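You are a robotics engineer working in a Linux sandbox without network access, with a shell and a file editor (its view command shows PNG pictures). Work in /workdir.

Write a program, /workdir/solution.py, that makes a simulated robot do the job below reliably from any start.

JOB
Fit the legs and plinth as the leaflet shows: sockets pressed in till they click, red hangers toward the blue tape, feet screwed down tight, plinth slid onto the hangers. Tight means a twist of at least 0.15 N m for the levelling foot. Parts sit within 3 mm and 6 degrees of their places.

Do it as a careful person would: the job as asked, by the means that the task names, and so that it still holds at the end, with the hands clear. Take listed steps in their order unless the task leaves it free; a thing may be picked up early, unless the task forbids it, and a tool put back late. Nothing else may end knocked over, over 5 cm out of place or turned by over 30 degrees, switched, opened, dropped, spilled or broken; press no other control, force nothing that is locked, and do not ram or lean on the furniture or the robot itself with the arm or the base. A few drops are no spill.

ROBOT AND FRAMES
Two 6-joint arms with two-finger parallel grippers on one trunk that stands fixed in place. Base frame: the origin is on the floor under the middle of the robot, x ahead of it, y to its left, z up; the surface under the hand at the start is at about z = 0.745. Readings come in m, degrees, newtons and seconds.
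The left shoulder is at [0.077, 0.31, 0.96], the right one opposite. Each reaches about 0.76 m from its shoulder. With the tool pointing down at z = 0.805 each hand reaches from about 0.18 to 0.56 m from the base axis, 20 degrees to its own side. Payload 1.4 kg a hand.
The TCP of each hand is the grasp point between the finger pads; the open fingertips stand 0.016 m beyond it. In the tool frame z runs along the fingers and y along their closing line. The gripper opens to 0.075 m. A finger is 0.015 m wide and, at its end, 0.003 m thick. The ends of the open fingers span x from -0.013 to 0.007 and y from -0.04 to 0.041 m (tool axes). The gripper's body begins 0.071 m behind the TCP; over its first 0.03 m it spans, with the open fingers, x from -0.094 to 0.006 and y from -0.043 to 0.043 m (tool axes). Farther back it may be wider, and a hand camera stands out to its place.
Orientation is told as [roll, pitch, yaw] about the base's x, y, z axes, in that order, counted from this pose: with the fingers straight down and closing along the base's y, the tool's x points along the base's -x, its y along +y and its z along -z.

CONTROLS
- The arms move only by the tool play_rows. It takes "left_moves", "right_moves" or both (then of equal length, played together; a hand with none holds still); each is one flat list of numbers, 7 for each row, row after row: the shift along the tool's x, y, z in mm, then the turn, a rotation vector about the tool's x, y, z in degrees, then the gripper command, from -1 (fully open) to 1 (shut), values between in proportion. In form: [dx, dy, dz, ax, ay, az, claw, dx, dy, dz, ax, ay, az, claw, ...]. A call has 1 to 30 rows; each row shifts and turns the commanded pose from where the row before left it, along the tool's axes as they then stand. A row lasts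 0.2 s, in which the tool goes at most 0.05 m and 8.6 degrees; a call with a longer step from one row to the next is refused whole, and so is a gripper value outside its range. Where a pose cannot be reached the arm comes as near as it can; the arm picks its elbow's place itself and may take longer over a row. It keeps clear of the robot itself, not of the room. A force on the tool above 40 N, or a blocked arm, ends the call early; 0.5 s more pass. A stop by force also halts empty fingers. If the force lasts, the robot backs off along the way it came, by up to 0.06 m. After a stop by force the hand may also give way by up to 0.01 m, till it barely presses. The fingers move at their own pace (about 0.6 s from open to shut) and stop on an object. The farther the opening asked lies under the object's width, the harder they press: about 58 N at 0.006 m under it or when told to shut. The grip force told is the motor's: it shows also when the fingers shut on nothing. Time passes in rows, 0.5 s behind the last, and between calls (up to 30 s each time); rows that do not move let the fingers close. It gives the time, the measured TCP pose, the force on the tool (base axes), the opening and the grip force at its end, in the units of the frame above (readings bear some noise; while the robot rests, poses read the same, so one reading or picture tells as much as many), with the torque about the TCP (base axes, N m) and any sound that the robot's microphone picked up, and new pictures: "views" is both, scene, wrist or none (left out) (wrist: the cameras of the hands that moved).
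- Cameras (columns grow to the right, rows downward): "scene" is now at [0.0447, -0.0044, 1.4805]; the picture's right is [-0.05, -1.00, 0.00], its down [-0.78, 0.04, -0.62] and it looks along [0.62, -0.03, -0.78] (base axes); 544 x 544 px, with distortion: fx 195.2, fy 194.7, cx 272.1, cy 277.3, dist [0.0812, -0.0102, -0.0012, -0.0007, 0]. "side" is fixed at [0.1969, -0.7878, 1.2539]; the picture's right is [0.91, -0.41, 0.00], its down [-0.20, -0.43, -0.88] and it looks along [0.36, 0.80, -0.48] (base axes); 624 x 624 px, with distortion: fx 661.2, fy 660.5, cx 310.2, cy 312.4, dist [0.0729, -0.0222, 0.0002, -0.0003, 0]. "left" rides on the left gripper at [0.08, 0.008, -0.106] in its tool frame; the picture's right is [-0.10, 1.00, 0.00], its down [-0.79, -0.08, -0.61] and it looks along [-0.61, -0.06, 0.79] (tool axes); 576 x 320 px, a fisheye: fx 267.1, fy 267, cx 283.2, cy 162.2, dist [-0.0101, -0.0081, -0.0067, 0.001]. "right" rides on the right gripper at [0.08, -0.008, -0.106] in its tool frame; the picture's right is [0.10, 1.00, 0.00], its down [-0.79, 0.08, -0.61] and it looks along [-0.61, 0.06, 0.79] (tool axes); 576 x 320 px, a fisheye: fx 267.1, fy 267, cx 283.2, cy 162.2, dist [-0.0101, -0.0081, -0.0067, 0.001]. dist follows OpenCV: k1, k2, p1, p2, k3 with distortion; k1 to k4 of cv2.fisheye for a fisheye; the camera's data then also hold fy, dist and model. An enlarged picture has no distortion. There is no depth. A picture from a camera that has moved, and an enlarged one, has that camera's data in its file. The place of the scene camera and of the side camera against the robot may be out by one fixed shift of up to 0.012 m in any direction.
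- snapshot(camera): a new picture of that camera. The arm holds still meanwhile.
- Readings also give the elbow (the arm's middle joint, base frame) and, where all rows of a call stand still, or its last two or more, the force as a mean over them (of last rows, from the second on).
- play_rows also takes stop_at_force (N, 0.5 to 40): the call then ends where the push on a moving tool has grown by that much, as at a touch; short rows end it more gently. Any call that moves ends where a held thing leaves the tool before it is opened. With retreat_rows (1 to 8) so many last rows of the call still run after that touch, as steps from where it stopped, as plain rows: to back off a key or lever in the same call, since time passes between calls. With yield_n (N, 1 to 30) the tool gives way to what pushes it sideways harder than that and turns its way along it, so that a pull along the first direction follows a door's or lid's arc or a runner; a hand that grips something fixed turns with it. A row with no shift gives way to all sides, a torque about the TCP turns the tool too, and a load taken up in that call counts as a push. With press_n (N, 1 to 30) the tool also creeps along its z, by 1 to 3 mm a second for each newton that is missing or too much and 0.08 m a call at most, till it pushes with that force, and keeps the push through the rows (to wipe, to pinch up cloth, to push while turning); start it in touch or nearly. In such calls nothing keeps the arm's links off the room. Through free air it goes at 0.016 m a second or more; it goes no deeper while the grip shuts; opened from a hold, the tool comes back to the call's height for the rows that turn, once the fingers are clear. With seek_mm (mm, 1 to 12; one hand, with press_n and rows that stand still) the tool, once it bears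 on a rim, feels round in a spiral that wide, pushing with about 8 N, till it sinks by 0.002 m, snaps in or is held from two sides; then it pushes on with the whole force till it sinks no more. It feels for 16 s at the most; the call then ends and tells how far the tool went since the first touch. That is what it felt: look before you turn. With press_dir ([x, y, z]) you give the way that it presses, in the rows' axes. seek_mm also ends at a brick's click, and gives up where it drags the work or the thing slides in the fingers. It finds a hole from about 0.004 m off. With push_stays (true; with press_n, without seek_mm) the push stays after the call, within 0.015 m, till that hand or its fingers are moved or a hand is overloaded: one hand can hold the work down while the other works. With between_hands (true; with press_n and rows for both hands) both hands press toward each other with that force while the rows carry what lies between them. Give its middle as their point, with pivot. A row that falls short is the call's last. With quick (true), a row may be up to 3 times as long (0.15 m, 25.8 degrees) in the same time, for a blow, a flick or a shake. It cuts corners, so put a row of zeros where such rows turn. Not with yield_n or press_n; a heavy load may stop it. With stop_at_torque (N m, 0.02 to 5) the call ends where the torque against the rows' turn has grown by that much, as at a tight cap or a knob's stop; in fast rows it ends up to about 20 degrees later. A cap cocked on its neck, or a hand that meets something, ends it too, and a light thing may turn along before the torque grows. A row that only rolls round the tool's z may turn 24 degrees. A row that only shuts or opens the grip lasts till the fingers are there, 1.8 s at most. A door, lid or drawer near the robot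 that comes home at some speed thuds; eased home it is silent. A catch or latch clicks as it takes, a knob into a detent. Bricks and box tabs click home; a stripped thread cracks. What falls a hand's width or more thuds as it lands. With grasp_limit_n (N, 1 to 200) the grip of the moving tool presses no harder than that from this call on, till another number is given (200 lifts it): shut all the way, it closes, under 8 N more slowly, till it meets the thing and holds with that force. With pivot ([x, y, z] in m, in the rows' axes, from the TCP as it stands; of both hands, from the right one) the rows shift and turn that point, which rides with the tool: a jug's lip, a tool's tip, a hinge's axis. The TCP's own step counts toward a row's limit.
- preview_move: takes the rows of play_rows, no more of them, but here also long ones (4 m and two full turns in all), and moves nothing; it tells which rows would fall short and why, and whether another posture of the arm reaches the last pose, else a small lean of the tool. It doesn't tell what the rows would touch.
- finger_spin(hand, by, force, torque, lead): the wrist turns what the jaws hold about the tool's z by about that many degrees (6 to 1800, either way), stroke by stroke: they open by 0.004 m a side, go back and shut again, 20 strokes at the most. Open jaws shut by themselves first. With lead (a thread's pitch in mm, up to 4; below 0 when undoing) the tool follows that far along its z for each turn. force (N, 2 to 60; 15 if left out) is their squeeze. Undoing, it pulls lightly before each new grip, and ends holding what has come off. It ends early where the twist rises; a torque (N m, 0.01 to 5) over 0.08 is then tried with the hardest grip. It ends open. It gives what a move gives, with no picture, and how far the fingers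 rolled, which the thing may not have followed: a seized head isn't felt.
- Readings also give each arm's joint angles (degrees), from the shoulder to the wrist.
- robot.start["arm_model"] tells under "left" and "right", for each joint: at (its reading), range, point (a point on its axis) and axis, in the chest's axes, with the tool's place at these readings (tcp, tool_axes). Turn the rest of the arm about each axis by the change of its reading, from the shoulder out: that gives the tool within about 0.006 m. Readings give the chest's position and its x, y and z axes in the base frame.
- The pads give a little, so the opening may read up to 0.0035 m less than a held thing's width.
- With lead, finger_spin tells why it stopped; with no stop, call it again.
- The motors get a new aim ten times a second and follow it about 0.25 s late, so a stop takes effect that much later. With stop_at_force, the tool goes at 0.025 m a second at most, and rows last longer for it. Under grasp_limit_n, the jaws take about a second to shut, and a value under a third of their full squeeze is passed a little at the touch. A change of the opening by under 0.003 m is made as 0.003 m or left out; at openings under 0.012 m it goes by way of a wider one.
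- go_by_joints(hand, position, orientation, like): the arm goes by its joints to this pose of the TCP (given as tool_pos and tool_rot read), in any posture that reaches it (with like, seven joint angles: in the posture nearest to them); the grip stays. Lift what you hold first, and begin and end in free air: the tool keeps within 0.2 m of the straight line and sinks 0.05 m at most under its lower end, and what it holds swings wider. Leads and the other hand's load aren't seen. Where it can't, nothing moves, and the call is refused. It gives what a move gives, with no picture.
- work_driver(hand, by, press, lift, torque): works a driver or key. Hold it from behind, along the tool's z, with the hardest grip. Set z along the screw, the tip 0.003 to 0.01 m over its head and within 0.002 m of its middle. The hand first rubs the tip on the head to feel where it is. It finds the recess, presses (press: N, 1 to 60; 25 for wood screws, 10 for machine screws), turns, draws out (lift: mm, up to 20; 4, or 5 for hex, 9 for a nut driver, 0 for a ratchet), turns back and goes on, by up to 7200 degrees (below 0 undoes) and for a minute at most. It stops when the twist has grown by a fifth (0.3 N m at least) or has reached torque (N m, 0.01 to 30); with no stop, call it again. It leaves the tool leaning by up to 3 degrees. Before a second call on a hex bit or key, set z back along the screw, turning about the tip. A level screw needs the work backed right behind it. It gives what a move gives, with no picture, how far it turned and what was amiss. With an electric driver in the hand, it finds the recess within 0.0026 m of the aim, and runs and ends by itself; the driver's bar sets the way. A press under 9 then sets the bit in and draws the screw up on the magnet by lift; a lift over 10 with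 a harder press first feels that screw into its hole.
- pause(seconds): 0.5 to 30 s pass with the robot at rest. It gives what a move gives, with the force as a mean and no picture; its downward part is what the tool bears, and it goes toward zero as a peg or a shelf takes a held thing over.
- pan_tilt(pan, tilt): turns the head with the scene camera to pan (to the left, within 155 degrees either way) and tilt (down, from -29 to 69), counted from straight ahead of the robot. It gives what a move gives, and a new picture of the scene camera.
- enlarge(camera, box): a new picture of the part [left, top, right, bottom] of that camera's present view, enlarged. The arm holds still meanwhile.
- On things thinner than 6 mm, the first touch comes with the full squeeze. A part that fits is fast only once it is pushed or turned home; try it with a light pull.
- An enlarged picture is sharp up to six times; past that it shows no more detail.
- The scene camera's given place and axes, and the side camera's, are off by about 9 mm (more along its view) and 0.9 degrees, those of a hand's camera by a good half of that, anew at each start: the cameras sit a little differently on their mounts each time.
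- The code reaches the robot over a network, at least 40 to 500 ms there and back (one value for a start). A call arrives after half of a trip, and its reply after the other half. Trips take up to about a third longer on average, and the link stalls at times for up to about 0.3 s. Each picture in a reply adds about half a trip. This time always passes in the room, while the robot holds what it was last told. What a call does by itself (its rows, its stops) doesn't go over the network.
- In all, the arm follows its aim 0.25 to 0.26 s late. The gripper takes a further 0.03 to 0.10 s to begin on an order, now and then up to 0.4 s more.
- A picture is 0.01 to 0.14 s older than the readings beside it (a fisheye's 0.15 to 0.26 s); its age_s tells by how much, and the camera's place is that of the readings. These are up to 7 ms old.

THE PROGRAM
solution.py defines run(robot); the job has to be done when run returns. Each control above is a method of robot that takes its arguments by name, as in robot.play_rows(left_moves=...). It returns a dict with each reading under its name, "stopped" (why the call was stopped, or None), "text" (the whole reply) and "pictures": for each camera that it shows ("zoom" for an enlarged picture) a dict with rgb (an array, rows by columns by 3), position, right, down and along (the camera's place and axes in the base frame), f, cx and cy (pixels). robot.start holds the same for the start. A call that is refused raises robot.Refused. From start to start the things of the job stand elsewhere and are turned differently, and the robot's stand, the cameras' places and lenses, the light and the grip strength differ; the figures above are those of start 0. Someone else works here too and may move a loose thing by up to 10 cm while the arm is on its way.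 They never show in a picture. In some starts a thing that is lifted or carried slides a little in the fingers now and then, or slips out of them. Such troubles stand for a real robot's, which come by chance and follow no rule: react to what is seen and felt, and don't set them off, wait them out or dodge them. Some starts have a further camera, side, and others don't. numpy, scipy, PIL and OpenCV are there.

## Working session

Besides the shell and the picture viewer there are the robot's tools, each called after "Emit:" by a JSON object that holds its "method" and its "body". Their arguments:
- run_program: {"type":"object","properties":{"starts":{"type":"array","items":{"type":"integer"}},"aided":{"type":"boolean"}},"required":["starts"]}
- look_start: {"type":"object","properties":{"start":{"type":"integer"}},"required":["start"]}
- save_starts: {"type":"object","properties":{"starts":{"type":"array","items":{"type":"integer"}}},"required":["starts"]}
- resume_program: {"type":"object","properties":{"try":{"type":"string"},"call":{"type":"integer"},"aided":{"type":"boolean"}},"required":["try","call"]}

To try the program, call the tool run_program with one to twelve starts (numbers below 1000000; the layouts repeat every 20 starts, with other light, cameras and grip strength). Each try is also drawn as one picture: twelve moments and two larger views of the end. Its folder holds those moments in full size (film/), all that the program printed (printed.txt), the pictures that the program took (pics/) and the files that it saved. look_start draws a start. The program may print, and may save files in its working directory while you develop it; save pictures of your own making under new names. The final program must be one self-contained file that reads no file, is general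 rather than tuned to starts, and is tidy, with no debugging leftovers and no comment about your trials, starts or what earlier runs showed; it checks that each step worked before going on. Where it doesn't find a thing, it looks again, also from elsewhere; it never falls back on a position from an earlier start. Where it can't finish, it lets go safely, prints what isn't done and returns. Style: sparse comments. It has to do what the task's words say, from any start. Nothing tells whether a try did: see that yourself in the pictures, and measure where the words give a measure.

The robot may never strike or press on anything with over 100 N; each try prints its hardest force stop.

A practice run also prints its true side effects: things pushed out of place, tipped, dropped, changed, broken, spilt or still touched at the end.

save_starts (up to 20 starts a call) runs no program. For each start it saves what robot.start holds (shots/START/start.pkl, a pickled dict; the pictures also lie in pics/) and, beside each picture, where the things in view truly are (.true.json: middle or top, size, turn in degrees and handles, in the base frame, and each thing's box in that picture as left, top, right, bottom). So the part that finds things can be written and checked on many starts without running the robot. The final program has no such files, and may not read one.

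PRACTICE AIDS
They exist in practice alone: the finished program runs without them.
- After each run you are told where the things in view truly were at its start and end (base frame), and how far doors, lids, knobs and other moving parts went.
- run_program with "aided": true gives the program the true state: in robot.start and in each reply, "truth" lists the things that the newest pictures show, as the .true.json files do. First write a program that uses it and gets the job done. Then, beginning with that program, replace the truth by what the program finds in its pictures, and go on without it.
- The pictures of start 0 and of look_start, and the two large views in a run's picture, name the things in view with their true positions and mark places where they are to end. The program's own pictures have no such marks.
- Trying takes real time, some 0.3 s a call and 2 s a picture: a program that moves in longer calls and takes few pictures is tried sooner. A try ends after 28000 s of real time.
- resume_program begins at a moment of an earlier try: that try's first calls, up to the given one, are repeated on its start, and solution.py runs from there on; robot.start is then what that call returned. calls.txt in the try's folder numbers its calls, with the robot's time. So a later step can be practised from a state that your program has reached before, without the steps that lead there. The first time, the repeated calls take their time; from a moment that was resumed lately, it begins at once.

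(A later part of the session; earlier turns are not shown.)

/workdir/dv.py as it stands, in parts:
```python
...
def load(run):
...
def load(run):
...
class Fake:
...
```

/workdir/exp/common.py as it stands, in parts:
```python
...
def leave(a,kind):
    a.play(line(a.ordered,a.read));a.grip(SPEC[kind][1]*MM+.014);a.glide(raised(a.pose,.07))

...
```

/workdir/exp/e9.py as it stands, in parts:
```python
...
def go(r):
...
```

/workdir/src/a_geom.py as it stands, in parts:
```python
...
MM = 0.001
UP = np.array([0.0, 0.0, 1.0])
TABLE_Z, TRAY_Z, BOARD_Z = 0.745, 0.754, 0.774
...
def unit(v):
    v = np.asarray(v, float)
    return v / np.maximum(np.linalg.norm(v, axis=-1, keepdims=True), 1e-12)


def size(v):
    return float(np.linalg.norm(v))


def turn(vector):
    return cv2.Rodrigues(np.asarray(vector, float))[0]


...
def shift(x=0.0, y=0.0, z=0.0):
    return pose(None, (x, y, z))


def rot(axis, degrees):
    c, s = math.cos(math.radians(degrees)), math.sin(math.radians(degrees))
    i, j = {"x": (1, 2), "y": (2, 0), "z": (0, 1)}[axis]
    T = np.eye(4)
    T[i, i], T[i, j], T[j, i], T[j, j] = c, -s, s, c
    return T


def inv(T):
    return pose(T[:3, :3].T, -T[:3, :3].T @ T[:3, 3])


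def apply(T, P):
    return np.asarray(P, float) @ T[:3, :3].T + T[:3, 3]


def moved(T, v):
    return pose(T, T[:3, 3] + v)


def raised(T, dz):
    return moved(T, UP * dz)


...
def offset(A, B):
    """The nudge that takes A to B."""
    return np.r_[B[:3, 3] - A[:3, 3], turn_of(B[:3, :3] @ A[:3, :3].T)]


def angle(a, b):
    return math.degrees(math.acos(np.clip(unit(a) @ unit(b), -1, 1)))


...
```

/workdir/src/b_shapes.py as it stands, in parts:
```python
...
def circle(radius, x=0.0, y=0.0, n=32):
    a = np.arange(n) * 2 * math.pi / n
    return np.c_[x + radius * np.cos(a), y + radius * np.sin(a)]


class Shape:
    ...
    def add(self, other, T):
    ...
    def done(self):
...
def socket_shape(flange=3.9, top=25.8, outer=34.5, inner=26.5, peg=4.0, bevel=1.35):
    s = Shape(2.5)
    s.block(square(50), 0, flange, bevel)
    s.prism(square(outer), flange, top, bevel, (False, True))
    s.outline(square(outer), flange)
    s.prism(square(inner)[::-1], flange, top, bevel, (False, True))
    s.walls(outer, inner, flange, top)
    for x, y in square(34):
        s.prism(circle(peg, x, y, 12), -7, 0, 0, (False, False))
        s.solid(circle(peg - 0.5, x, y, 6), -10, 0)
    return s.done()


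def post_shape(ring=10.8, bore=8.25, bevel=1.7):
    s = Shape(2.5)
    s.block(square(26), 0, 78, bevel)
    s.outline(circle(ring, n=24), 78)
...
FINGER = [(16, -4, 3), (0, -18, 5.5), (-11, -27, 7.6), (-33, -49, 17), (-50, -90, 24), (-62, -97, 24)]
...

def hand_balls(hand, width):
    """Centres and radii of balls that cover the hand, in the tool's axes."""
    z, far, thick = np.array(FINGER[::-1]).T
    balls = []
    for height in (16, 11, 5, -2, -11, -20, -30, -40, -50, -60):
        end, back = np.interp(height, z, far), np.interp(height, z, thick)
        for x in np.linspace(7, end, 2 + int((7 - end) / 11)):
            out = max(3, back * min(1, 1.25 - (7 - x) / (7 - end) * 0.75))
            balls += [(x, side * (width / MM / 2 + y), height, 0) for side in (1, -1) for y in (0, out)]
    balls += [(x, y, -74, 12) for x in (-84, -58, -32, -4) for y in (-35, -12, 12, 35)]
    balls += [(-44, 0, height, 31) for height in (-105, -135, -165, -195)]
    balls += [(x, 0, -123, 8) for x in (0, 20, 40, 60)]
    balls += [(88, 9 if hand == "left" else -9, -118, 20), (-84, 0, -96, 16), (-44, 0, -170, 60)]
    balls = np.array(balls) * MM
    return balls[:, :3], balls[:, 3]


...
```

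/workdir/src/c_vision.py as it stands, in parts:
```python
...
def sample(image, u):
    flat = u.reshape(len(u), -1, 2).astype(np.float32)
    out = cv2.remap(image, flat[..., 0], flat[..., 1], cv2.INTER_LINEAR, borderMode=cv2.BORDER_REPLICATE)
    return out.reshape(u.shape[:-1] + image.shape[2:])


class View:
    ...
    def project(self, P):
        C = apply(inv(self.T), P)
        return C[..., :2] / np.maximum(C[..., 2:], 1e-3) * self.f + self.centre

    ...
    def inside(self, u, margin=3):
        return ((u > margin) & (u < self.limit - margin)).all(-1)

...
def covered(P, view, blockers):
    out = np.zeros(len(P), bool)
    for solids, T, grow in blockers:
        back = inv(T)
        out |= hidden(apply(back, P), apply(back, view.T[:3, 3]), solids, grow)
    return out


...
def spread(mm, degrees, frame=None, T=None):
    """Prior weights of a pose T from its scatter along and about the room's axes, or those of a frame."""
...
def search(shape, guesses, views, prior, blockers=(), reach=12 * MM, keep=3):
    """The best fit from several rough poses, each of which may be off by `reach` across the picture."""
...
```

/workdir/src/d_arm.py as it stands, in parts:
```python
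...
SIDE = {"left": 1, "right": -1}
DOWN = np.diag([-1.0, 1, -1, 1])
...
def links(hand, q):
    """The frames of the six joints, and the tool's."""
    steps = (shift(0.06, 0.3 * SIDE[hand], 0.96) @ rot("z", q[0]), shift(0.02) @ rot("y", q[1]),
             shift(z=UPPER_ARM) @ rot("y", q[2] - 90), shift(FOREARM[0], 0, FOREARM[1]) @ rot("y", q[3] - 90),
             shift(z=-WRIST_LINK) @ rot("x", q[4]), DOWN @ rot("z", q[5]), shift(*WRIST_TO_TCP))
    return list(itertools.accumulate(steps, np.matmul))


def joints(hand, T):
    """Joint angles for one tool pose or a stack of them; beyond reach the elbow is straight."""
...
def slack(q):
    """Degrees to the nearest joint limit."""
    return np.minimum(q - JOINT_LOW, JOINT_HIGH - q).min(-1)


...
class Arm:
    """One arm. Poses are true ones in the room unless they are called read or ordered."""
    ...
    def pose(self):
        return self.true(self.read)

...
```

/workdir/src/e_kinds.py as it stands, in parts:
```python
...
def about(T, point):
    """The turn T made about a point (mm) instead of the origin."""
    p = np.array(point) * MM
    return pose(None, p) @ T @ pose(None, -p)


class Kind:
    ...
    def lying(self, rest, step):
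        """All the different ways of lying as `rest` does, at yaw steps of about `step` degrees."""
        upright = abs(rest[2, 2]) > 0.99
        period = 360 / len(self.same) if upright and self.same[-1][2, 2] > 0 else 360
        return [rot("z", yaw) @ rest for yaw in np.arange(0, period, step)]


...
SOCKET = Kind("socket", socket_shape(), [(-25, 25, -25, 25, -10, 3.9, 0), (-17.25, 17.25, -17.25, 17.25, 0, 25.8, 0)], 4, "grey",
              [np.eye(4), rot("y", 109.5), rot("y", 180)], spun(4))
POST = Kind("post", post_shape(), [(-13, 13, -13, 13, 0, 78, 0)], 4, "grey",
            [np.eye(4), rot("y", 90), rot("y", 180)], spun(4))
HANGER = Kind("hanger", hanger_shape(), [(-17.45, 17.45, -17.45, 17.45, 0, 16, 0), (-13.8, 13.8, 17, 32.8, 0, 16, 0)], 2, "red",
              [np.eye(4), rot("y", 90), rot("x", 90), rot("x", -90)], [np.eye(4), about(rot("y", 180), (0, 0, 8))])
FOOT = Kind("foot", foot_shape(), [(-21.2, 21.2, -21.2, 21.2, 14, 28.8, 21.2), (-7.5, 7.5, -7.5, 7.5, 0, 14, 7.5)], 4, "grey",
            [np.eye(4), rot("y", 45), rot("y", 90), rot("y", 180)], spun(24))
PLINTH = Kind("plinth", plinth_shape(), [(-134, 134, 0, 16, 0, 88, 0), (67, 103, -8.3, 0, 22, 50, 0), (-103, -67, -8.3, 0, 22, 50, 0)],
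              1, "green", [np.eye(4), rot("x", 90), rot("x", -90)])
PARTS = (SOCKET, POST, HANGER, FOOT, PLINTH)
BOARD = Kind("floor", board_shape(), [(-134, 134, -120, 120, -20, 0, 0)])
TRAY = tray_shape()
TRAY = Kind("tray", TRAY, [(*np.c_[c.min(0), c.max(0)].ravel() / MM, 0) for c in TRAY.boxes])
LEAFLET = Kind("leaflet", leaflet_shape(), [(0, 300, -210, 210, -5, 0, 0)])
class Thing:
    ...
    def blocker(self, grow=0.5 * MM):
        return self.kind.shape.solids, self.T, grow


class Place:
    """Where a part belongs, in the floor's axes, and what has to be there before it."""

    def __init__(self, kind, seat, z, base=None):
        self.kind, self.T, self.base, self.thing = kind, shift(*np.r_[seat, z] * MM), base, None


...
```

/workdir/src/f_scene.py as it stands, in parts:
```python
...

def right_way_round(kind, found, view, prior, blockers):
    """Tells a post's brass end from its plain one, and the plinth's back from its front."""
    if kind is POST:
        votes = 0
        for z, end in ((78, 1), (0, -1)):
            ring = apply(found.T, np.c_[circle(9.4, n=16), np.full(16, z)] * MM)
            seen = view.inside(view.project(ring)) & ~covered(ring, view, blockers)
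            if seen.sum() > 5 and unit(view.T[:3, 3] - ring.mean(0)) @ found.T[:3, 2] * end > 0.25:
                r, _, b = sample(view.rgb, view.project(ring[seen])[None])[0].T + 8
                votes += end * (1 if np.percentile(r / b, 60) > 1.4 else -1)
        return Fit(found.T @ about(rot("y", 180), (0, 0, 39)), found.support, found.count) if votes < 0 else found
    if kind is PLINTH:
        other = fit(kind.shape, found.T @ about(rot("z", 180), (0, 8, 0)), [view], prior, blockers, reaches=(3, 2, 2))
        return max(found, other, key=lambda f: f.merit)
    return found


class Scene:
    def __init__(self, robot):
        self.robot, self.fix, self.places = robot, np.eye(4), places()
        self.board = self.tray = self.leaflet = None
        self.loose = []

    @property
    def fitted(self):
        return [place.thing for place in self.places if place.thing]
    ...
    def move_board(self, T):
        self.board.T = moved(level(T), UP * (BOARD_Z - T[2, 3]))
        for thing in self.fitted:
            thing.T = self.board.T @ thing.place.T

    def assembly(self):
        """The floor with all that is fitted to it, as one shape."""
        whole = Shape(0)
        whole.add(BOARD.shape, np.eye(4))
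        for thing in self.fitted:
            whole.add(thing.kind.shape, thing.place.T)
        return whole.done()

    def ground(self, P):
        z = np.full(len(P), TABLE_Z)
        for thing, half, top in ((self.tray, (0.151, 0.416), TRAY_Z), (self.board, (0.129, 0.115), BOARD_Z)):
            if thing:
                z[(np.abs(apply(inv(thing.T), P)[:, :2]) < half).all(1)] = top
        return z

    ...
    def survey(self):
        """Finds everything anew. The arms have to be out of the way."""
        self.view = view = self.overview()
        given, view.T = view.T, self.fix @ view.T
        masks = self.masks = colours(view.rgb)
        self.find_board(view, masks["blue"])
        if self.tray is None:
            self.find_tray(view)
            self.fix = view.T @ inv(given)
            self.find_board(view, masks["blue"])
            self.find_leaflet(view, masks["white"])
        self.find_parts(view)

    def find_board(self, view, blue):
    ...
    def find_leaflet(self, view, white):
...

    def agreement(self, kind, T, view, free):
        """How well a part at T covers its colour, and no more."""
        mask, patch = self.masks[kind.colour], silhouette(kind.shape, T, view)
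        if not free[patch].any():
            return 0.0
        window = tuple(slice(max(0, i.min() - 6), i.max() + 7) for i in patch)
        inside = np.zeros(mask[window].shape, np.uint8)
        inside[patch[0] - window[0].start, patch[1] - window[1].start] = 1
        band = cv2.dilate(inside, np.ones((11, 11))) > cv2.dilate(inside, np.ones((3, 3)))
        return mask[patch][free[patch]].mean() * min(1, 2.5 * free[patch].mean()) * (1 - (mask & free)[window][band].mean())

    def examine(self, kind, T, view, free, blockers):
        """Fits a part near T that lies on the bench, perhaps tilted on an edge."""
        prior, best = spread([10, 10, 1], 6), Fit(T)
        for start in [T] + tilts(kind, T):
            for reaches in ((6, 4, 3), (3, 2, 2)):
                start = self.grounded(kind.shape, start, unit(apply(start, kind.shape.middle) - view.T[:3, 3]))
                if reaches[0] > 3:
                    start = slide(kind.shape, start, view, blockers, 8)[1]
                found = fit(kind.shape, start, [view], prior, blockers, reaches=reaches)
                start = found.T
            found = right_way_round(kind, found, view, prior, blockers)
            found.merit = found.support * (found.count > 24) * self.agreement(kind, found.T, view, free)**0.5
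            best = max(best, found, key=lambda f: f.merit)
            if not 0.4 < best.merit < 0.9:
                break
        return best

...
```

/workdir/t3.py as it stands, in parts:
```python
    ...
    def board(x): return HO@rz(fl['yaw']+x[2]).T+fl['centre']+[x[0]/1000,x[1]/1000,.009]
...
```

```bash
cd /workdir && python3 - <<'E'
import pickle,glob,collections,re
c=collections.Counter()
for f in glob.glob('runs/01[0-3]*/rec.pkl'):
    r=pickle.load(open(f,'rb'))
    for x in r:
        for l in x.get('text','').split('\n'):
            if not l.startswith(('left_','right_','chest','head','clock','left j','right j')): c[re.sub(r'-?\d+\.?\d*','N',l)[:230]]+=1
    keys=set(k for x in r for k in x)
print(keys)
for k,v in c.most_common(40): print(v,k)
E
grep -h -E "at |hover|in hand|target|seated" runs/013_start6/log.txt | head -30
```

```text
{'call', 'chest axes', "right joints allow a turn about the tool's z of", '2.25 times; it has an f, cx and cy of its own', '2.57 times; it has an f, cx and cy of its own', 'right_ft_torque', '2.73 times; it has an f, cx and cy of its own', 'right_ft_force', '1.33 times; it has an f, cx and cy of its own', 'stopped', 'left_mean force', 'right_mean force', 'right_grip_force', 'left_tool_rot', '0.84 times; it has an f, cx and cy of its own', '2.58 times; it has an f, cx and cy of its own', '0.92 times; it has an f, cx and cy of its own', '1.11 times; it has an f, cx and cy of its own', 'clock', '2.29 times; it has an f, cx and cy of its own', 'args', '2.70 times; it has an f, cx and cy of its own', 'left_ft_force', '0.82 times; it has an f, cx and cy of its own', '2.48 times; it has an f, cx and cy of its own', '0.97 times; it has an f, cx and cy of its own', 'right hand out of reach, approached as far as the arm can', 'head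 pan, tilt', 'left_width', "left joints allow a turn about the tool's z of", 'taken', 'arm_model', 'left_ft_torque', '2.65 times; it has an f, cx and cy of its own', '2.53 times; it has an f, cx and cy of its own', 'left_grip_force', 'left_elbow', 'left_joint angles', '2.67 times; it has an f, cx and cy of its own', 'heard', 'right_tool_pos', 'right_joint angles', 'pictures', '1.01 times; it has an f, cx and cy of its own', '1.77 times; it has an f, cx and cy of its own', 'chest position', 'left_tool_pos', 'right_elbow', 'text', 'right_width', '2.66 times; it has an f, cx and cy of its own', 'right_tool_rot', 'truth', 'tag', '2.59 times; it has an f, cx and cy of its own'}
683 stops so far: N
345 N times; it has an f, cx and cy of its own
226 taken
87 stops so far: N, the hardest at N N
74 right hand out of reach, approached as far as the arm can: row N (row N: joint N at its end (N is at the shoulder); short by N m and N degrees)
15 the left tool went since the first touch: [N, N, N]
5 stopped in row N (left hand): the arm was blocked; the commanded pose is now the measured one
4 right hand out of reach, approached as far as the arm can: row N (row N: joint N, N at its end (N is at the shoulder); short by N m and N degrees)
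3 heard: snap
3 stopped in row N (left hand): the arm was blocked (hand on something outside); the commanded pose is now the measured one
2 stopped in row N (left hand): the held thing left the tool; the commanded pose is now the measured one
2 stopped in row N (left hand): the force on the tool passed its limit at N N (the readings are from after the stop); the commanded pose is now the measured one
2 heard: thud, thud
1 stopped in row N (right hand): the force on the tool passed its limit at N N (the readings are from after the stop); the commanded pose is now the measured one
hover socket 1 0.94 234 [-8.04  5.62 -3.5  -0.49  0.08 -0.25]
at socket 2 0.92 220 [-1.92  1.54  0.36  0.4   0.21  0.37]
  in hand 0.84 187 [ 0.29  0.3   0.62 -0.14  0.61  0.32]
  target 3 1.0 58 [-0.48 -1.72 -0.65 -0.43  0.34 -0.03] part off [ 2.43  1.61 37.34  0.88 -0.67 -0.09]
  in hand 0.85 187 [ 0.1  -0.02 -0.12 -0.    0.05  0.1 ]
  target 4 0.98 49 [ 0.27  0.93 -0.01 -0.08  0.39  0.04] part off [-0.25 -0.4  21.17  0.34 -0.36 -0.18]
  in hand 0.88 187 [-0.04 -0.04  0.03  0.   -0.04  0.07]
  target 5 1.0 57 [-0.1   1.65  0.34 -0.04  0.11 -0.02] part off [ 3.2  -2.61 24.19 -0.42 -1.   -0.04]
  in hand 0.87 188 [ 0.06  0.04 -0.04 -0.11  0.05 -0.16]
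  target 6 1.0 52 [ 0.32 -1.17 -0.48 -0.04 -0.02 -0.08] part off [ 1.28  0.72 23.29 -0.01 -0.2   0.22]
  in hand 0.87 188 [-0.02  0.1   0.03 -0.12 -0.02 -0.09]
  target 7 0.49 55 [ 1.89 -2.36  5.15  0.03  0.06 -0.11] part off [-2.8   2.41 29.96 -0.04  0.03  0.28]
  in hand 0.88 187 [-0.01 -0.13 -0.02  0.17  0.02  0.14]
  target 8 0.43 48 [-2.6  -0.81  0.67 -0.05  0.02 -0.03] part off [ 2.98  1.   22.32  0.02  0.05 -0.04]
  in hand 0.86 187 [-0.08  0.01  0.08  0.04 -0.1  -0.04]
  target 9 0.39 51 [-0.74 -0.33  0.09 -0.09 -0.03 -0.19] part off [ 1.34  0.21 21.96 -0.04 -0.17  0.45]
  in hand 0.86 187 [ 0.04  0.01 -0.05 -0.04  0.06  0.  ]
  target 10 0.38 52 [-0.08 -0.22 -0.63 -0.05  0.04  0.08] part off [ 0.48  0.24 22.6   0.18  0.12  0.19]
  in hand 0.88 188 [ 0.03 -0.02 -0.01 -0.11  0.02  0.07]
  target 11 0.38 58 [-1.69 -0.21  0.83  0.05  0.02  0.15] part off [ 2.95 -0.77 35.07 -0.21 -0.57 -0.27]
  in hand 0.88 188 [-0.01  0.05 -0.03  0.01 -0.02 -0.11]
  target 12 0.4 52 [-0.62 -0.43 -1.1  -0.11 -0.01 -0.04] part off [ 0.24  0.33 23.34  0.07  0.32  0.2 ]
  in hand 0.88 188 [-0.05 -0.01  0.02  0.03 -0.08 -0.02]
  target 13 0.36 55 [ 0.8   1.42 -0.29  0.12  0.08  0.26] part off [-0.76 -0.85 22.3  -0.13  0.18 -0.02]
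  in hand 0.9 188 [ 0.01 -0.   -0.01  0.   -0.04 -0.  ]
  target 14 0.37 47 [-0.15 -0.4   0.55 -0.04  0.   -0.09] part off [-0.01  0.76 21.33 -0.03  0.08  0.28]
  in hand 0.86 188 [ 0.01  0.   -0.   -0.05  0.03 -0.02]
  target 15 0.36 51 [ 0.01  0.63 -0.1  -0.    0.03 -0.  ] part off [-0.33  0.59 22.73 -0.02  0.01  0.12]
  in hand 0.87 188 [-0.16  0.07  0.03 -0.09 -0.36 -0.04]
  target 16 0.41 51 [ 0.01 -0.27  0.12 -0.06  0.04 -0.02] part off [ 0.19  0.5  23.14 -0.32 -0.01  0.18]
```

```bash
cd /workdir && python3 - <<'E'
s=open('src/b_shapes.py').read()
a=s.index('def hand_balls(');b=s.index('SEATS = ')
s=s[:a]+'''def hand_balls(hand, closed, opened):
    """Rows of centre and radius: balls that cover the hand between two openings, in the tool's axes."""
    z, far, thick = np.array(FINGER[::-1]).T
    balls = []
    for height in (16, 10, 2, -8, -19, -30, -41, -51, -60):
        end, back = np.interp(height, z, far), np.interp(height, z, thick)
        for x in np.linspace(7, end, 2 + int((7 - end) / 13)):
            out = max(3, back * min(1, 1.25 - (7 - x) / (7 - end) * 0.75))
            balls += [(x, side * y, height, 0) for side in (1, -1) for y in (closed / MM / 2 + 1.5, opened / MM / 2 + out)]
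    balls += [(x, y, -76, 15) for x in (-84, -58, -32, -4) for y in (-35, -12, 12, 35)]
    balls += [(-44, 0, height, 35) for height in (-105, -135)]
    balls += [(x, 0, -123, 12) for x in (0, 20, 40, 60)]
    balls += [(88, 9 if hand == "left" else -9, -118, 25), (-84, 0, -96, 20), (-44, 0, -180, 60)]
    return np.array(balls) * MM


'''+s[b:]
s=s.replace("    return s.done()\n\n\n\n\ndef tray_shape","    return s.done()\n\n\ndef tray_shape")
open('src/b_shapes.py','w').write(s)

s=open('src/e_kinds.py').read()
s=s.replace('''        self.kind, self.T, self.base, self.thing = kind, shift(*np.r_[seat, z] * MM), base, None
''','''        self.kind, self.T, self.base = kind, shift(*np.r_[seat, z] * MM), base
        self.thing, self.at, self.done = None, self.T, False
''')
s=s.replace('''    """Where a part belongs, in the floor's axes, and what has to be there before it."""''','''    """Where a part belongs (T) and where it has got to (at), in the floor's axes, and what it goes onto."""''')
open('src/e_kinds.py','w').write(s)

s=open('src/f_scene.py').read()
s=s.replace("thing.T = self.board.T @ thing.place.T","thing.T = self.board.T @ thing.place.at").replace("whole.add(thing.kind.shape, thing.place.T)","whole.add(thing.kind.shape, thing.place.at)")
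a=s.index('def right_way_round(');b=s.index('class Scene:')
s=s[:a]+'''def right_way_round(kind, T, view, blockers):
    """Tells a post's brass end from its plain one, and the plinth's clip side from its front, by colour."""
    def tint(F, points, way):
        P = apply(F, np.array(points) * MM)
        P = P[view.inside(view.project(P)) & ~covered(P, view, blockers)]
        if len(P) > 5 and unit(view.T[:3, 3] - P.mean(0)) @ F[:3, :3] @ way > 0.2:
            return sample(view.rgb, view.project(P)[None])[0].T + 8
        return None

    if kind not in (POST, PLINTH):
        return T
    other = T @ (about(rot("y", 180), (0, 0, 39)) if kind is POST else about(rot("z", 180), (0, 8, 0)))
    votes = 0
    for F, vote in ((T, 1), (other, -1)):
        if kind is POST:
            ring = tint(F, np.c_[circle(9.4, n=16), np.full(16, 78)], UP)
            if ring is not None:
                votes += vote if np.percentile(ring[0] / ring[2], 60) > 1.4 else -vote
        else:
            clips, face = (tint(F, list(itertools.product(xs, [y], range(27, 48, 4))), [0, -1, 0])
                           for xs, y in (((-99, -95, -75, -71, 71, 75, 95, 99), -8.3), ((-50, -40, 40, 50), 0)))
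            if clips is not None and face is not None:
                votes += vote if np.percentile(clips[1] / clips[0], 40) < np.median(face[1] / face[0]) - 0.07 else -vote
    return other if votes < 0 else T


'''+s[b:]
s=s.replace('''                start = found.T
            found = right_way_round(kind, found, view, prior, blockers)
''','''                start = right_way_round(kind, found.T, view, blockers)
''')
s=s.replace('''            self.find_leaflet(view, masks["white"])
''','''            self.find_leaflet(view, masks["white"])
        self.check_fitted(view)
''')
s=s.replace('''    def agreement(''','''    def check_fitted(self, view):
        """Gives up the places whose parts have gone from them."""
        for place in reversed(self.places):
            if place.thing and not any(other.thing and other.base is place for other in self.places):
                blockers = [thing.blocker() for thing in self.fitted if thing is not place.thing]
                found = search(place.kind.shape, [place.thing.T], [view], spread(3, 2), blockers, 5 * MM)
                log("  still", place.kind.name, found.support, found.count)  #DBG
                if found.count > 40 and found.support < 0.45:
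                    place.thing, place.at, place.done = None, place.T, False

    def agreement(''')
open('src/f_scene.py','w').write(s)
E
cat > src/g_plan.py <<'E'


# ---------------------------------------------------------------- choosing grips and ways

PAD = shift(1.5 * MM, 0, 10 * MM)
PLAY = 13 * MM
# Where the pads meet each part (mm), the yaw of their closing line, the width there (mm) and a cost.
CONTACTS = {
    SOCKET: [((0, 0, 13.5), 0, 34.5, 0), ((0, 0, 2), 0, 50, 8)],
    POST: [((0, 0, 48), 0, 26, 0), ((0, 0, 64), 0, 26, 1), ((0, 0, 32), 0, 26, 1), ((0, 0, 15), 0, 26, 2)],
    HANGER: [((0, 0, 9), 90, 34.9, 0), ((0, 0, 9), -90, 34.9, 0), ((0, 7.7, 9), 0, 50.2, 2), ((0, 7.7, 9), 180, 50.2, 2)],
    FOOT: [((0, 0, 22), 0, 42.4, 0)],
    PLINTH: [((x, 8, 72), yaw, 16, abs(x) / 25) for x in (0, 25, -25, 50, -50) for yaw in (0, 180)],
}
# How high over its seat each part first touches.
TOUCH = {SOCKET: 10 * MM, POST: 21.9 * MM, HANGER: 56.1 * MM, FOOT: 14 * MM, PLINTH: 19.5 * MM}
MARGINS = {TRAY: 0, BOARD: 0, LEAFLET: 8 * MM}
MAT = (0.016, 0.0)
REGRIP = 7.0


class Bulk:
    """Things as boxes, to tell how much room they leave."""

    def __init__(self, things, margin=None):
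        self.boxes = []
        for thing in things:
            grow = MARGINS.get(thing.kind, 1.5 * MM if thing.place else 3 * MM) if margin is None else margin
            for centre, half, radius in thing.kind.boxes:
                T = thing.T @ pose(None, centre)
                self.boxes.append((T, half, radius, grow, np.abs(T[:3, :3]) @ (half + [radius, radius, 0]) + grow))

    def gap(self, P, radii=0.0, reach=10 * MM, over=None):
        """The least gap, up to `reach`, that each set of balls leaves. With `over`, all lower than that is left out."""
        flat, radii = P.reshape(-1, 3), np.broadcast_to(radii, P.shape[:-1]).ravel()
        gaps = np.full(len(flat), reach) if over is not None else np.minimum(flat[:, 2] - TABLE_Z - radii, reach)
        for T, half, radius, grow, extent in self.boxes:
            if over is not None and T[2, 3] + extent[2] < over:
                continue
            near = np.nonzero(np.abs(flat[:, 1] - T[1, 3]) < extent[1] + reach + radii)[0]
            near = near[(np.abs(flat[near] - T[:3, 3]) < extent + reach + radii[near, None]).all(1)]
            x, y, z = (np.abs((flat[near] - T[:3, 3]) @ T[:3, :3]) - half).T
            side = np.hypot(np.maximum(x, 0), np.maximum(y, 0)) + np.minimum(np.maximum(x, y), 0) - radius
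            apart = np.hypot(np.maximum(side, 0), np.maximum(z, 0)) + np.minimum(np.maximum(side, z), 0)
            gaps[near] = np.minimum(gaps[near], apart - grow - radii[near])
        return gaps.reshape(P.shape[:-1]).min(-1)

    def room(self, tools, balls, reach=10 * MM):
        """The gap that the hand leaves at each tool pose."""
        tools = np.asarray(tools)
        return self.gap(balls[..., :3] @ np.swapaxes(tools[..., :3, :3], -1, -2) + tools[..., None, :3, 3], balls[..., 3], reach)


def freedom(arm, tools, rise=0.0):
    """Roughly the degrees that the arm has left to its nearest limit."""
    tools = np.array(tools)
    tools[..., :3, 3] += UP * rise - arm.errors[12:15] * MM
    q = joints(arm.hand, tools) - arm.errors[:6]
    return np.minimum(slack(q), (q[..., 2] - 28) / 1.6)


def strain(arm, tools, rise=0.0):
    """The cost of the arm's posture at each tool pose, and a little above it."""
    free = np.minimum(freedom(arm, tools), freedom(arm, tools, rise))
    lean = np.degrees(np.arccos(np.clip(-np.asarray(tools)[..., 2, 2], -1, 1)))
    return np.where((free > 3) & (lean < 72), (lean / 22)**2 + (np.maximum(0, 20 - free) / 7)**2, np.inf)


def crowding(gap):
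    return np.where(gap > 0.8 * MM, (np.maximum(0, 8 * MM - gap) / (4 * MM))**2, np.inf)


def lifted(arm, T, z):
    """T at the height z, drawn in toward the shoulder as far as reach demands."""
    T = raised(T, z - T[2, 3])
    for _ in range(15):
        if joints(arm.hand, T)[2] - arm.errors[2] < 38:
            T = moved(T, unit([0.06 - T[0, 3], 0.3 * SIDE[arm.hand] - T[1, 3], 0]) * 6 * MM)
    return T


class Grips:
    """Tool poses in a part's axes, each with the turns that make no difference to the part."""

    def __init__(self, kind, arms, rows=None):
        if rows is None:
            own = Bulk([Thing(kind, shift(z=1))], 0)
            rows = [(shift(*np.array(point) * MM) @ rot("z", yaw) @ rot("y", tilt) @ DOWN @ inv(PAD), width * MM, cost)
                    for point, yaw, width, cost in CONTACTS[kind] for tilt in np.arange(-180, 180, 7.5)]
            rows = [r for r in rows if own.room(raised(r[0], 1), hand_balls("left", r[1], r[1] + PLAY)) > 1 * MM]
        self.kind, self.arms = kind, arms
        self.tools = kind.same @ np.array([r[0] for r in rows])[:, None]
        self.widths, self.costs = np.array([r[1:] for r in rows]).T
        self.balls = {arm: np.array([hand_balls(arm.hand, w, w + PLAY) for w in self.widths]) for arm in arms}

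    def strains(self, arm, T, fitting):
        tools = T @ self.tools
        cost = strain(arm, tools, TOUCH[self.kind] + 15 * MM if fitting else 30 * MM) + self.costs[:, None]
        if fitting:
            sight = np.degrees(np.arccos(np.clip(0.61 * tools[..., 2, 0] - 0.79 * tools[..., 2, 2], -1, 1)))
            cost = 1.5 * cost + (np.maximum(0, sight - 55) / 10)**2
        if fitting and self.kind is SOCKET:
            wrist = tools[..., :2, 3] + tools[..., :2, :3] @ [-0.044, 0, -0.22]
            cost += (np.linalg.norm(wrist - T[:2, 3], axis=-1) / 0.05)**2
        if fitting and self.kind is FOOT:
            cost += (8 / np.maximum(np.isfinite(cost).sum(1, keepdims=True), 0.5))**2
        return np.where(cost < 40, cost, np.inf)

    def rate(self, T, bulk, fitting=False):
        """The cost of holding the part at T, by arm, grip and turn."""
        costs = np.array([self.strains(arm, T, fitting) for arm in self.arms])
        for arm, cost in zip(self.arms, costs):
            grip, spin = np.nonzero(np.isfinite(cost))
            if len(grip):
                cost[grip, spin] += crowding(bulk.room(T @ self.tools[grip, spin], self.balls[arm][grip]))
        return costs


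class Move:
    """Take the thing, its pose being counted as `start`, with the tool at G in its axes, and bring it to `goal`."""

    def __init__(self, cost, arm=None, thing=None, start=None, G=None, width=None, goal=None, last=True):
        self.cost, self.arm, self.thing, self.start = cost, arm, thing, start
        self.G, self.width, self.goal, self.last = G, width, goal, last


def cheapest(moves):
    return min(moves, key=lambda m: m.cost, default=Move(np.inf))


class Planner:
    def __init__(self, scene, arms):
        self.scene, self.arms = scene, arms
        self.grips = {kind: Grips(kind, arms) for kind in PARTS}

    def bulk(self, *without):
        return Bulk([thing for thing in self.scene.things if thing not in without])

    def spots(self, kind, turns, bulk, keep_clear=None):
        """Level, roomy poses to put a part down at, with a cost. With keep_clear, away from the floor and from that."""
        scene, found = self.scene, []
        grid = [(x, y, 0) for x in np.arange(-0.125, 0.13, 0.03) for y in np.arange(-0.48, 0.481, 0.03)]
        grid = apply(scene.tray.T, [p for p in grid if abs(p[0] - MAT[0]) > 0.15 or abs(p[1] - MAT[1]) > 0.165])
        if keep_clear is None:
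            grid = np.r_[grid, apply(scene.board.T, [(x * MM, y * MM, 0) for x in (-20, 0, 20) for y in (-85, -50, -12, 30, 70)])]
        grid[:, 2] = scene.ground(grid)
        tall = bulk.gap(grid[:, None] + UP * 0.025, 0, 0.1, over=0.78)
        far = [np.hypot(grid[:, 0] - 0.06, grid[:, 1] - 0.3 * SIDE[arm.hand]) for arm in self.arms]
        left, right = (np.maximum(np.abs(d - 0.35) - 0.06, 0) / 0.04 for d in far)
        for R in turns:
            R = moved(R, -apply(R, kind.shape.middle))
            R = raised(R, -apply(R, kind.shape.corners)[:, 2].min())
            P = apply(R, kind.shape.points[::5])
            under = P[P[:, 2] < 6 * MM] * [1, 1, 0]
            rim = grid[:, None] + under + unit(under) * 10 * MM
            fine = np.ptp(scene.ground(rim.reshape(-1, 3)).reshape(len(grid), -1), axis=1) == 0
            for z in set(grid[fine, 2]):
                here = fine & (grid[:, 2] == z)
                fine[here] = bulk.gap(grid[here, None] + P, 0, 12 * MM, over=z + 3 * MM) > 9 * MM
            if keep_clear is not None and fine.any():
                fine[fine] = keep_clear.gap(grid[fine, None] + P, 0, 0.04, over=0) > 0.035
            cost = np.where(fine, (0.1 - tall) / 0.025, np.inf)
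            chosen = set()
            for ease in (left + right, 2 * left, 2 * right):
                first = np.argmin(cost + ease)
                chosen |= {first, np.argmin(cost + ease + 9 * (np.linalg.norm(grid - grid[first], axis=1) < 0.06))}
            found += [(moved(R, grid[i]), cost[i] / 2) for i in sorted(chosen) if fine[i]]
        return found

    def route(self, thing, goals, bulk, fitting, turns=()):
        """The first move of the cheapest way to one of the goals, perhaps by way of putting the thing down."""
        grips = self.grips[thing.kind]
        start = grips.rate(thing.T, bulk)
        if not goals or not np.isfinite(start).any():
            return Move(np.inf)
        stops = goals + self.spots(thing.kind, turns, bulk) if len(turns) else goals
        rates = [grips.rate(T, bulk, fitting and i < len(goals)) for i, (T, _) in enumerate(stops)]
        holding, extra = np.array([r.min(-1) for r in rates]), np.array([cost for _, cost in stops])
        ending = np.arange(len(stops)) < len(goals)
        onward = np.where(ending, extra, np.inf)
        for _ in range(3):
            in_hand = (holding + onward[:, None, None]).min(0)
            onward = np.where(ending, extra, (holding + in_hand).min((1, 2)) + extra + REGRIP)
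        total = start.min(-1) + holding + onward[:, None, None]
        stop, arm, grip = np.unravel_index(total.argmin(), total.shape)
        taken, put = start[arm, grip].argmin(), rates[stop][arm, grip].argmin()
        G = grips.tools[grip, put]
        return Move(total.min(), self.arms[arm], thing, thing.T @ grips.tools[grip, taken] @ inv(G), G, grips.widths[grip],
                    stops[stop][0], ending[stop])

    def intruders(self, kind, T, margin):
        """The loose things that lie where a thing of this kind is to be."""
        bulk = Bulk([Thing(kind, T)], margin)
        return [thing for thing in self.scene.loose if bulk.gap(apply(thing.T, thing.kind.shape.points), over=0) < 0]

    def out_of_the_way(self, thing, *boards):
        kind, bulk = thing.kind, self.bulk(thing)
        keep_clear = Bulk([Thing(BOARD, T) for T in (self.scene.board.T, *boards)] + [thing], 10 * MM)
        for rests in (kind.rests[:1], kind.rests):
            goals = self.spots(kind, [T for rest in rests for T in kind.lying(rest, 30)], bulk, keep_clear)
            move = self.route(thing, goals, bulk, False)
            if move.cost < np.inf:
                break
        move.last = False
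        return move

    def towards(self, place, begun=None):
        """The next move that brings a part to the place, or clears the way for one."""
        kind, seat = place.kind, self.scene.board.T @ place.T
        things = [thing for thing in self.scene.loose if thing.kind is kind]
        for thing in self.intruders(kind, seat, 6 * MM):
            if thing.kind is not kind or len(things) > 1:
                return self.out_of_the_way(thing)
        best = cheapest(self.route(thing, [(seat, 0)], self.bulk(thing), True) for thing in things)
        things.sort(key=lambda t: self.grips[kind].rate(t.T, self.bulk(t)).min() + 3 * (t.T[2, 2] < 0.9) - 9 * (t is begun))
        for rests, enough in ((kind.rests[:1], REGRIP + 5), (kind.rests, np.inf)):
            turns = [T for rest in rests for T in kind.lying(rest, 15 if len(kind.same) > 2 and len(rests) == 1 else 30)]
            for thing in things:
                if best.cost < enough:
                    return best
                move = self.route(thing, [(seat, 0)], self.bulk(thing), True, turns)
                best = cheapest([best, move])
                if move.cost < np.inf:
                    return best
        return best if best.cost < np.inf else self.make_room(things, seat)

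    def make_room(self, things, seat):
        """Moves a neighbour that keeps the hand from the parts or from their place."""
        wanted = []
        for T, thing in [(seat, None)] + [(thing.T, thing) for thing in things]:
            def rate(*without):
                return self.grips[things[0].kind].rate(T, self.bulk(thing, *without), thing is None).min()

            now, alone = min(rate(), 50), rate(*self.scene.loose)
            for other in self.scene.loose:
                apart = size(other.middle - T[:3, 3])
                if other is not thing and apart < 0.22 and alone < now - 3:
                    wanted.append((min(rate(other), 50) - now + 10 * apart, other))
        for _, other in sorted(wanted, key=lambda w: w[0]):
            move = self.out_of_the_way(other)
            if move.cost < np.inf:
                return move
        return Move(np.inf)

    def hold_for(self, thing, *poses, fitting=False):
        """The best grip on a fitted thing, good also with the floor at each of the given poses."""
        grips = self.grips[thing.kind]
        cost = grips.rate(thing.T, self.bulk(thing), fitting)
        for T in poses:
            cost += [grips.strains(arm, T @ thing.place.at, False) for arm in self.arms]
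        arm, grip, spin = np.unravel_index(cost.argmin(), cost.shape)
        return Move(cost.min(), self.arms[arm], thing, thing.T, grips.tools[grip, spin], grips.widths[grip])

    def better_board(self):
        """Poses of the floor at which the rest of the work is much easier than now, the best first."""
        scene, now = self.scene, self.scene.board.T
        todo = [p for p in scene.places if not p.done and p.kind in (SOCKET, FOOT, PLINTH)]

        def effort(B):
            return sum(min(60, *(self.grips[p.kind].strains(arm, B @ p.T, True).min() for arm in self.arms)) for p in todo)

        present, found = effort(now), []
        fixed, rim = Bulk([scene.tray, scene.leaflet]), BOARD.shape.points[:170] - UP * 0.012
        for dx, dy, yaw in itertools.product(np.arange(-0.1, 0.03, 0.02), np.arange(-0.04, 0.05, 0.02), range(-30, 31, 10)):
            B = moved(now, [dx, dy, 0]) @ rot("z", yaw)
            price = 8 + math.hypot(dx, dy) / 0.03 + abs(yaw) / 8
            on_mat = np.abs(apply(inv(scene.tray.T), B[:3, 3])[:2] - MAT).max() < 0.085
            if on_mat and price + len(todo) < present and fixed.gap(apply(B, rim), over=TRAY_Z + 3 * MM) > 6 * MM:
                found.append((effort(B) + price, B))
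        log("  board effort", present, min([cost for cost, _ in found], default=0))  #DBG
        return [B for cost, B in sorted(found, key=lambda f: f[0])[:12] if cost < present]

    def way(self, arm, start, goal, balls, bulk):
        """Two raised poses between which the arm can swing clear of everything."""
        best = None
        for z in max(start[2, 3], goal[2, 3]) + np.arange(0, 0.2, 0.02):
            a, b = (lifted(arm, T, z) if z > T[2, 3] + 1e-6 else T for T in (start, goal))
            qa, qb = joints(arm.hand, a), joints(arm.hand, b)
            tools = [links(arm.hand, qa + (qb - qa) * t)[6] for t in np.linspace(0, 1, 3 + int(np.abs(qb - qa).max() / 4))]
            gaps = bulk.room(tools, balls, 20 * MM)
            wanted = np.minimum(18 * MM, 8 * MM + 0.3 * np.linalg.norm(np.array(tools)[:, :3, 3] - goal[:3, 3], axis=1))
            short = (wanted - gaps).max()
            if best is None or short < best[0] - 1 * MM:
                best = short, a, b
            if short <= 0:
                break
        return best[1:]

    def stroke(self, foot):
        """The arm, the grip and the span of yaw (degrees) that turn a foot the farthest clockwise in one go."""
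        grips, bulk, best = self.grips[FOOT], self.bulk(foot), (0, None, None, 0)
        T = pose(None, foot.T[:3, 3])
        for arm, costs in zip(self.arms, grips.rate(T, bulk)):
            for tools, cost in zip(grips.tools, costs):
                for first in np.nonzero(np.isfinite(cost))[0]:
                    run = cost[first - np.arange(11)]
                    worth = np.arange(11) / (4 + np.maximum.accumulate(run))
                    if worth.max() > best[0]:
                        best = worth.max(), arm, tools[first], 15 * worth.argmax()
        return best[1:]
E
cat > t22.py <<'E'
# planner dry run on the surveyed scenes
from dv import *
def log(*a): pass
import builtins
KN={k.name:k for k in PARTS+(BOARD,TRAY,LEAFLET)}
def setup(n):
    st=pickle.load(open(f'shots/{n}/start.pkl','rb'));r=Fake(st);s=Scene(r)
    for k,T in pickle.load(open(f'shots/scene{n}.pkl','rb')):
        t=Thing(KN[k],T)
        if k=='floor': s.board=t
        elif k=='tray': s.tray=t
        elif k=='leaflet': s.leaflet=t
        else: s.loose.append(t)
    arms=[Arm(r,h) for h in SIDE];return s,Planner(s,arms)
def lean(T): return round(angle(T[:3,2],-UP))
if __name__=='__main__':
  import dv;dv.log=log
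  for n in map(int,sys.argv[1:]):
    s,P=setup(n);t0=time.time();out=[]
    def do(m,tag=''):
        out.append(f"{m.arm.hand[0].upper()}{m.thing.kind.name[:2]}{tag}{'' if m.last else '~'}{m.cost:.0f}({lean(m.start@m.G)},{lean(m.goal@m.G)})");m.thing.T=m.goal
    for kind in PARTS:
        todo=sorted([p for p in s.places if p.kind is kind],key=lambda p:(s.board.T@p.T)[0,3]*(1 if kind is SOCKET else -1))
        for p in todo:
            if len(s.fitted)==2:
                Bs=P.better_board()
                if Bs:
                    B=Bs[0];d=offset(s.board.T,B)
                    for t in P.intruders(BOARD,B,.012):
                        m=P.out_of_the_way(t,B)
                        if m.cost<np.inf: do(m,'!')
                        else: out.append('STUCK '+t.kind.name)
                    m=cheapest(P.hold_for(t,B) for t in s.fitted);out.append(f"DRAG({d[0]*1000:.0f},{d[1]*1000:.0f},{d[5]*57.3:.0f}) {m.cost:.0f}");s.move_board(B)
            begun=None
            for i in range(7):
                m=P.towards(p,begun)
                if m.cost==np.inf: out.append('FAIL '+kind.name);break
                do(m);begun=m.thing
                if m.last: s.loose.remove(m.thing);p.thing=m.thing;m.thing.place=p;p.done=True;break
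            if kind is FOOT and p.thing: a,G,span=P.stroke(p.thing);out.append(f"[{a.hand[0] if a else ''}{span},{lean(G) if a else ''}]")
    print(n,f'{time.time()-t0:.0f}s',' '.join(out),flush=True)
E
echo 'def log(*a): pass' >> dv.py; python3 t22.py 6 0
```

```text
6 4s Lso0(2,8) Lso0(7,8) Lso4(21,23) Lso3(25,8) Lpo0(1,0) Rpo3(22,23) Lpo0(1,0) Lpo0(1,0) Rha~16(1,0) Lha6(8,8) FAIL hanger Lfo11(35,38) [l150,15] Rfo5(19,23) [r105,30] Rfo10(30,30) [l150,0] Rfo1(8,8) [r150,8] Rpl~18(2,0) Lpl11(30,30)
0 3s Lso5(21,23) Lso1(16,8) DRAG(-80,20,0) 0 Lso~14(36,38) Rso1(8,8) Lso14(28,30) Lpo1(7,8) Lpo10(29,30) Lpo0(8,8) Lpo2(15,15) Rha~17(3,0) Lha7(15,15) Rha7(16,15) Rfo~9(1,0) Lfo2(15,15) [l150,23] Rfo2(14,15) [r150,23] Rfo4(21,23) [l150,0] Rfo4(21,23) [r150,0] Rpl15(36,38)
```

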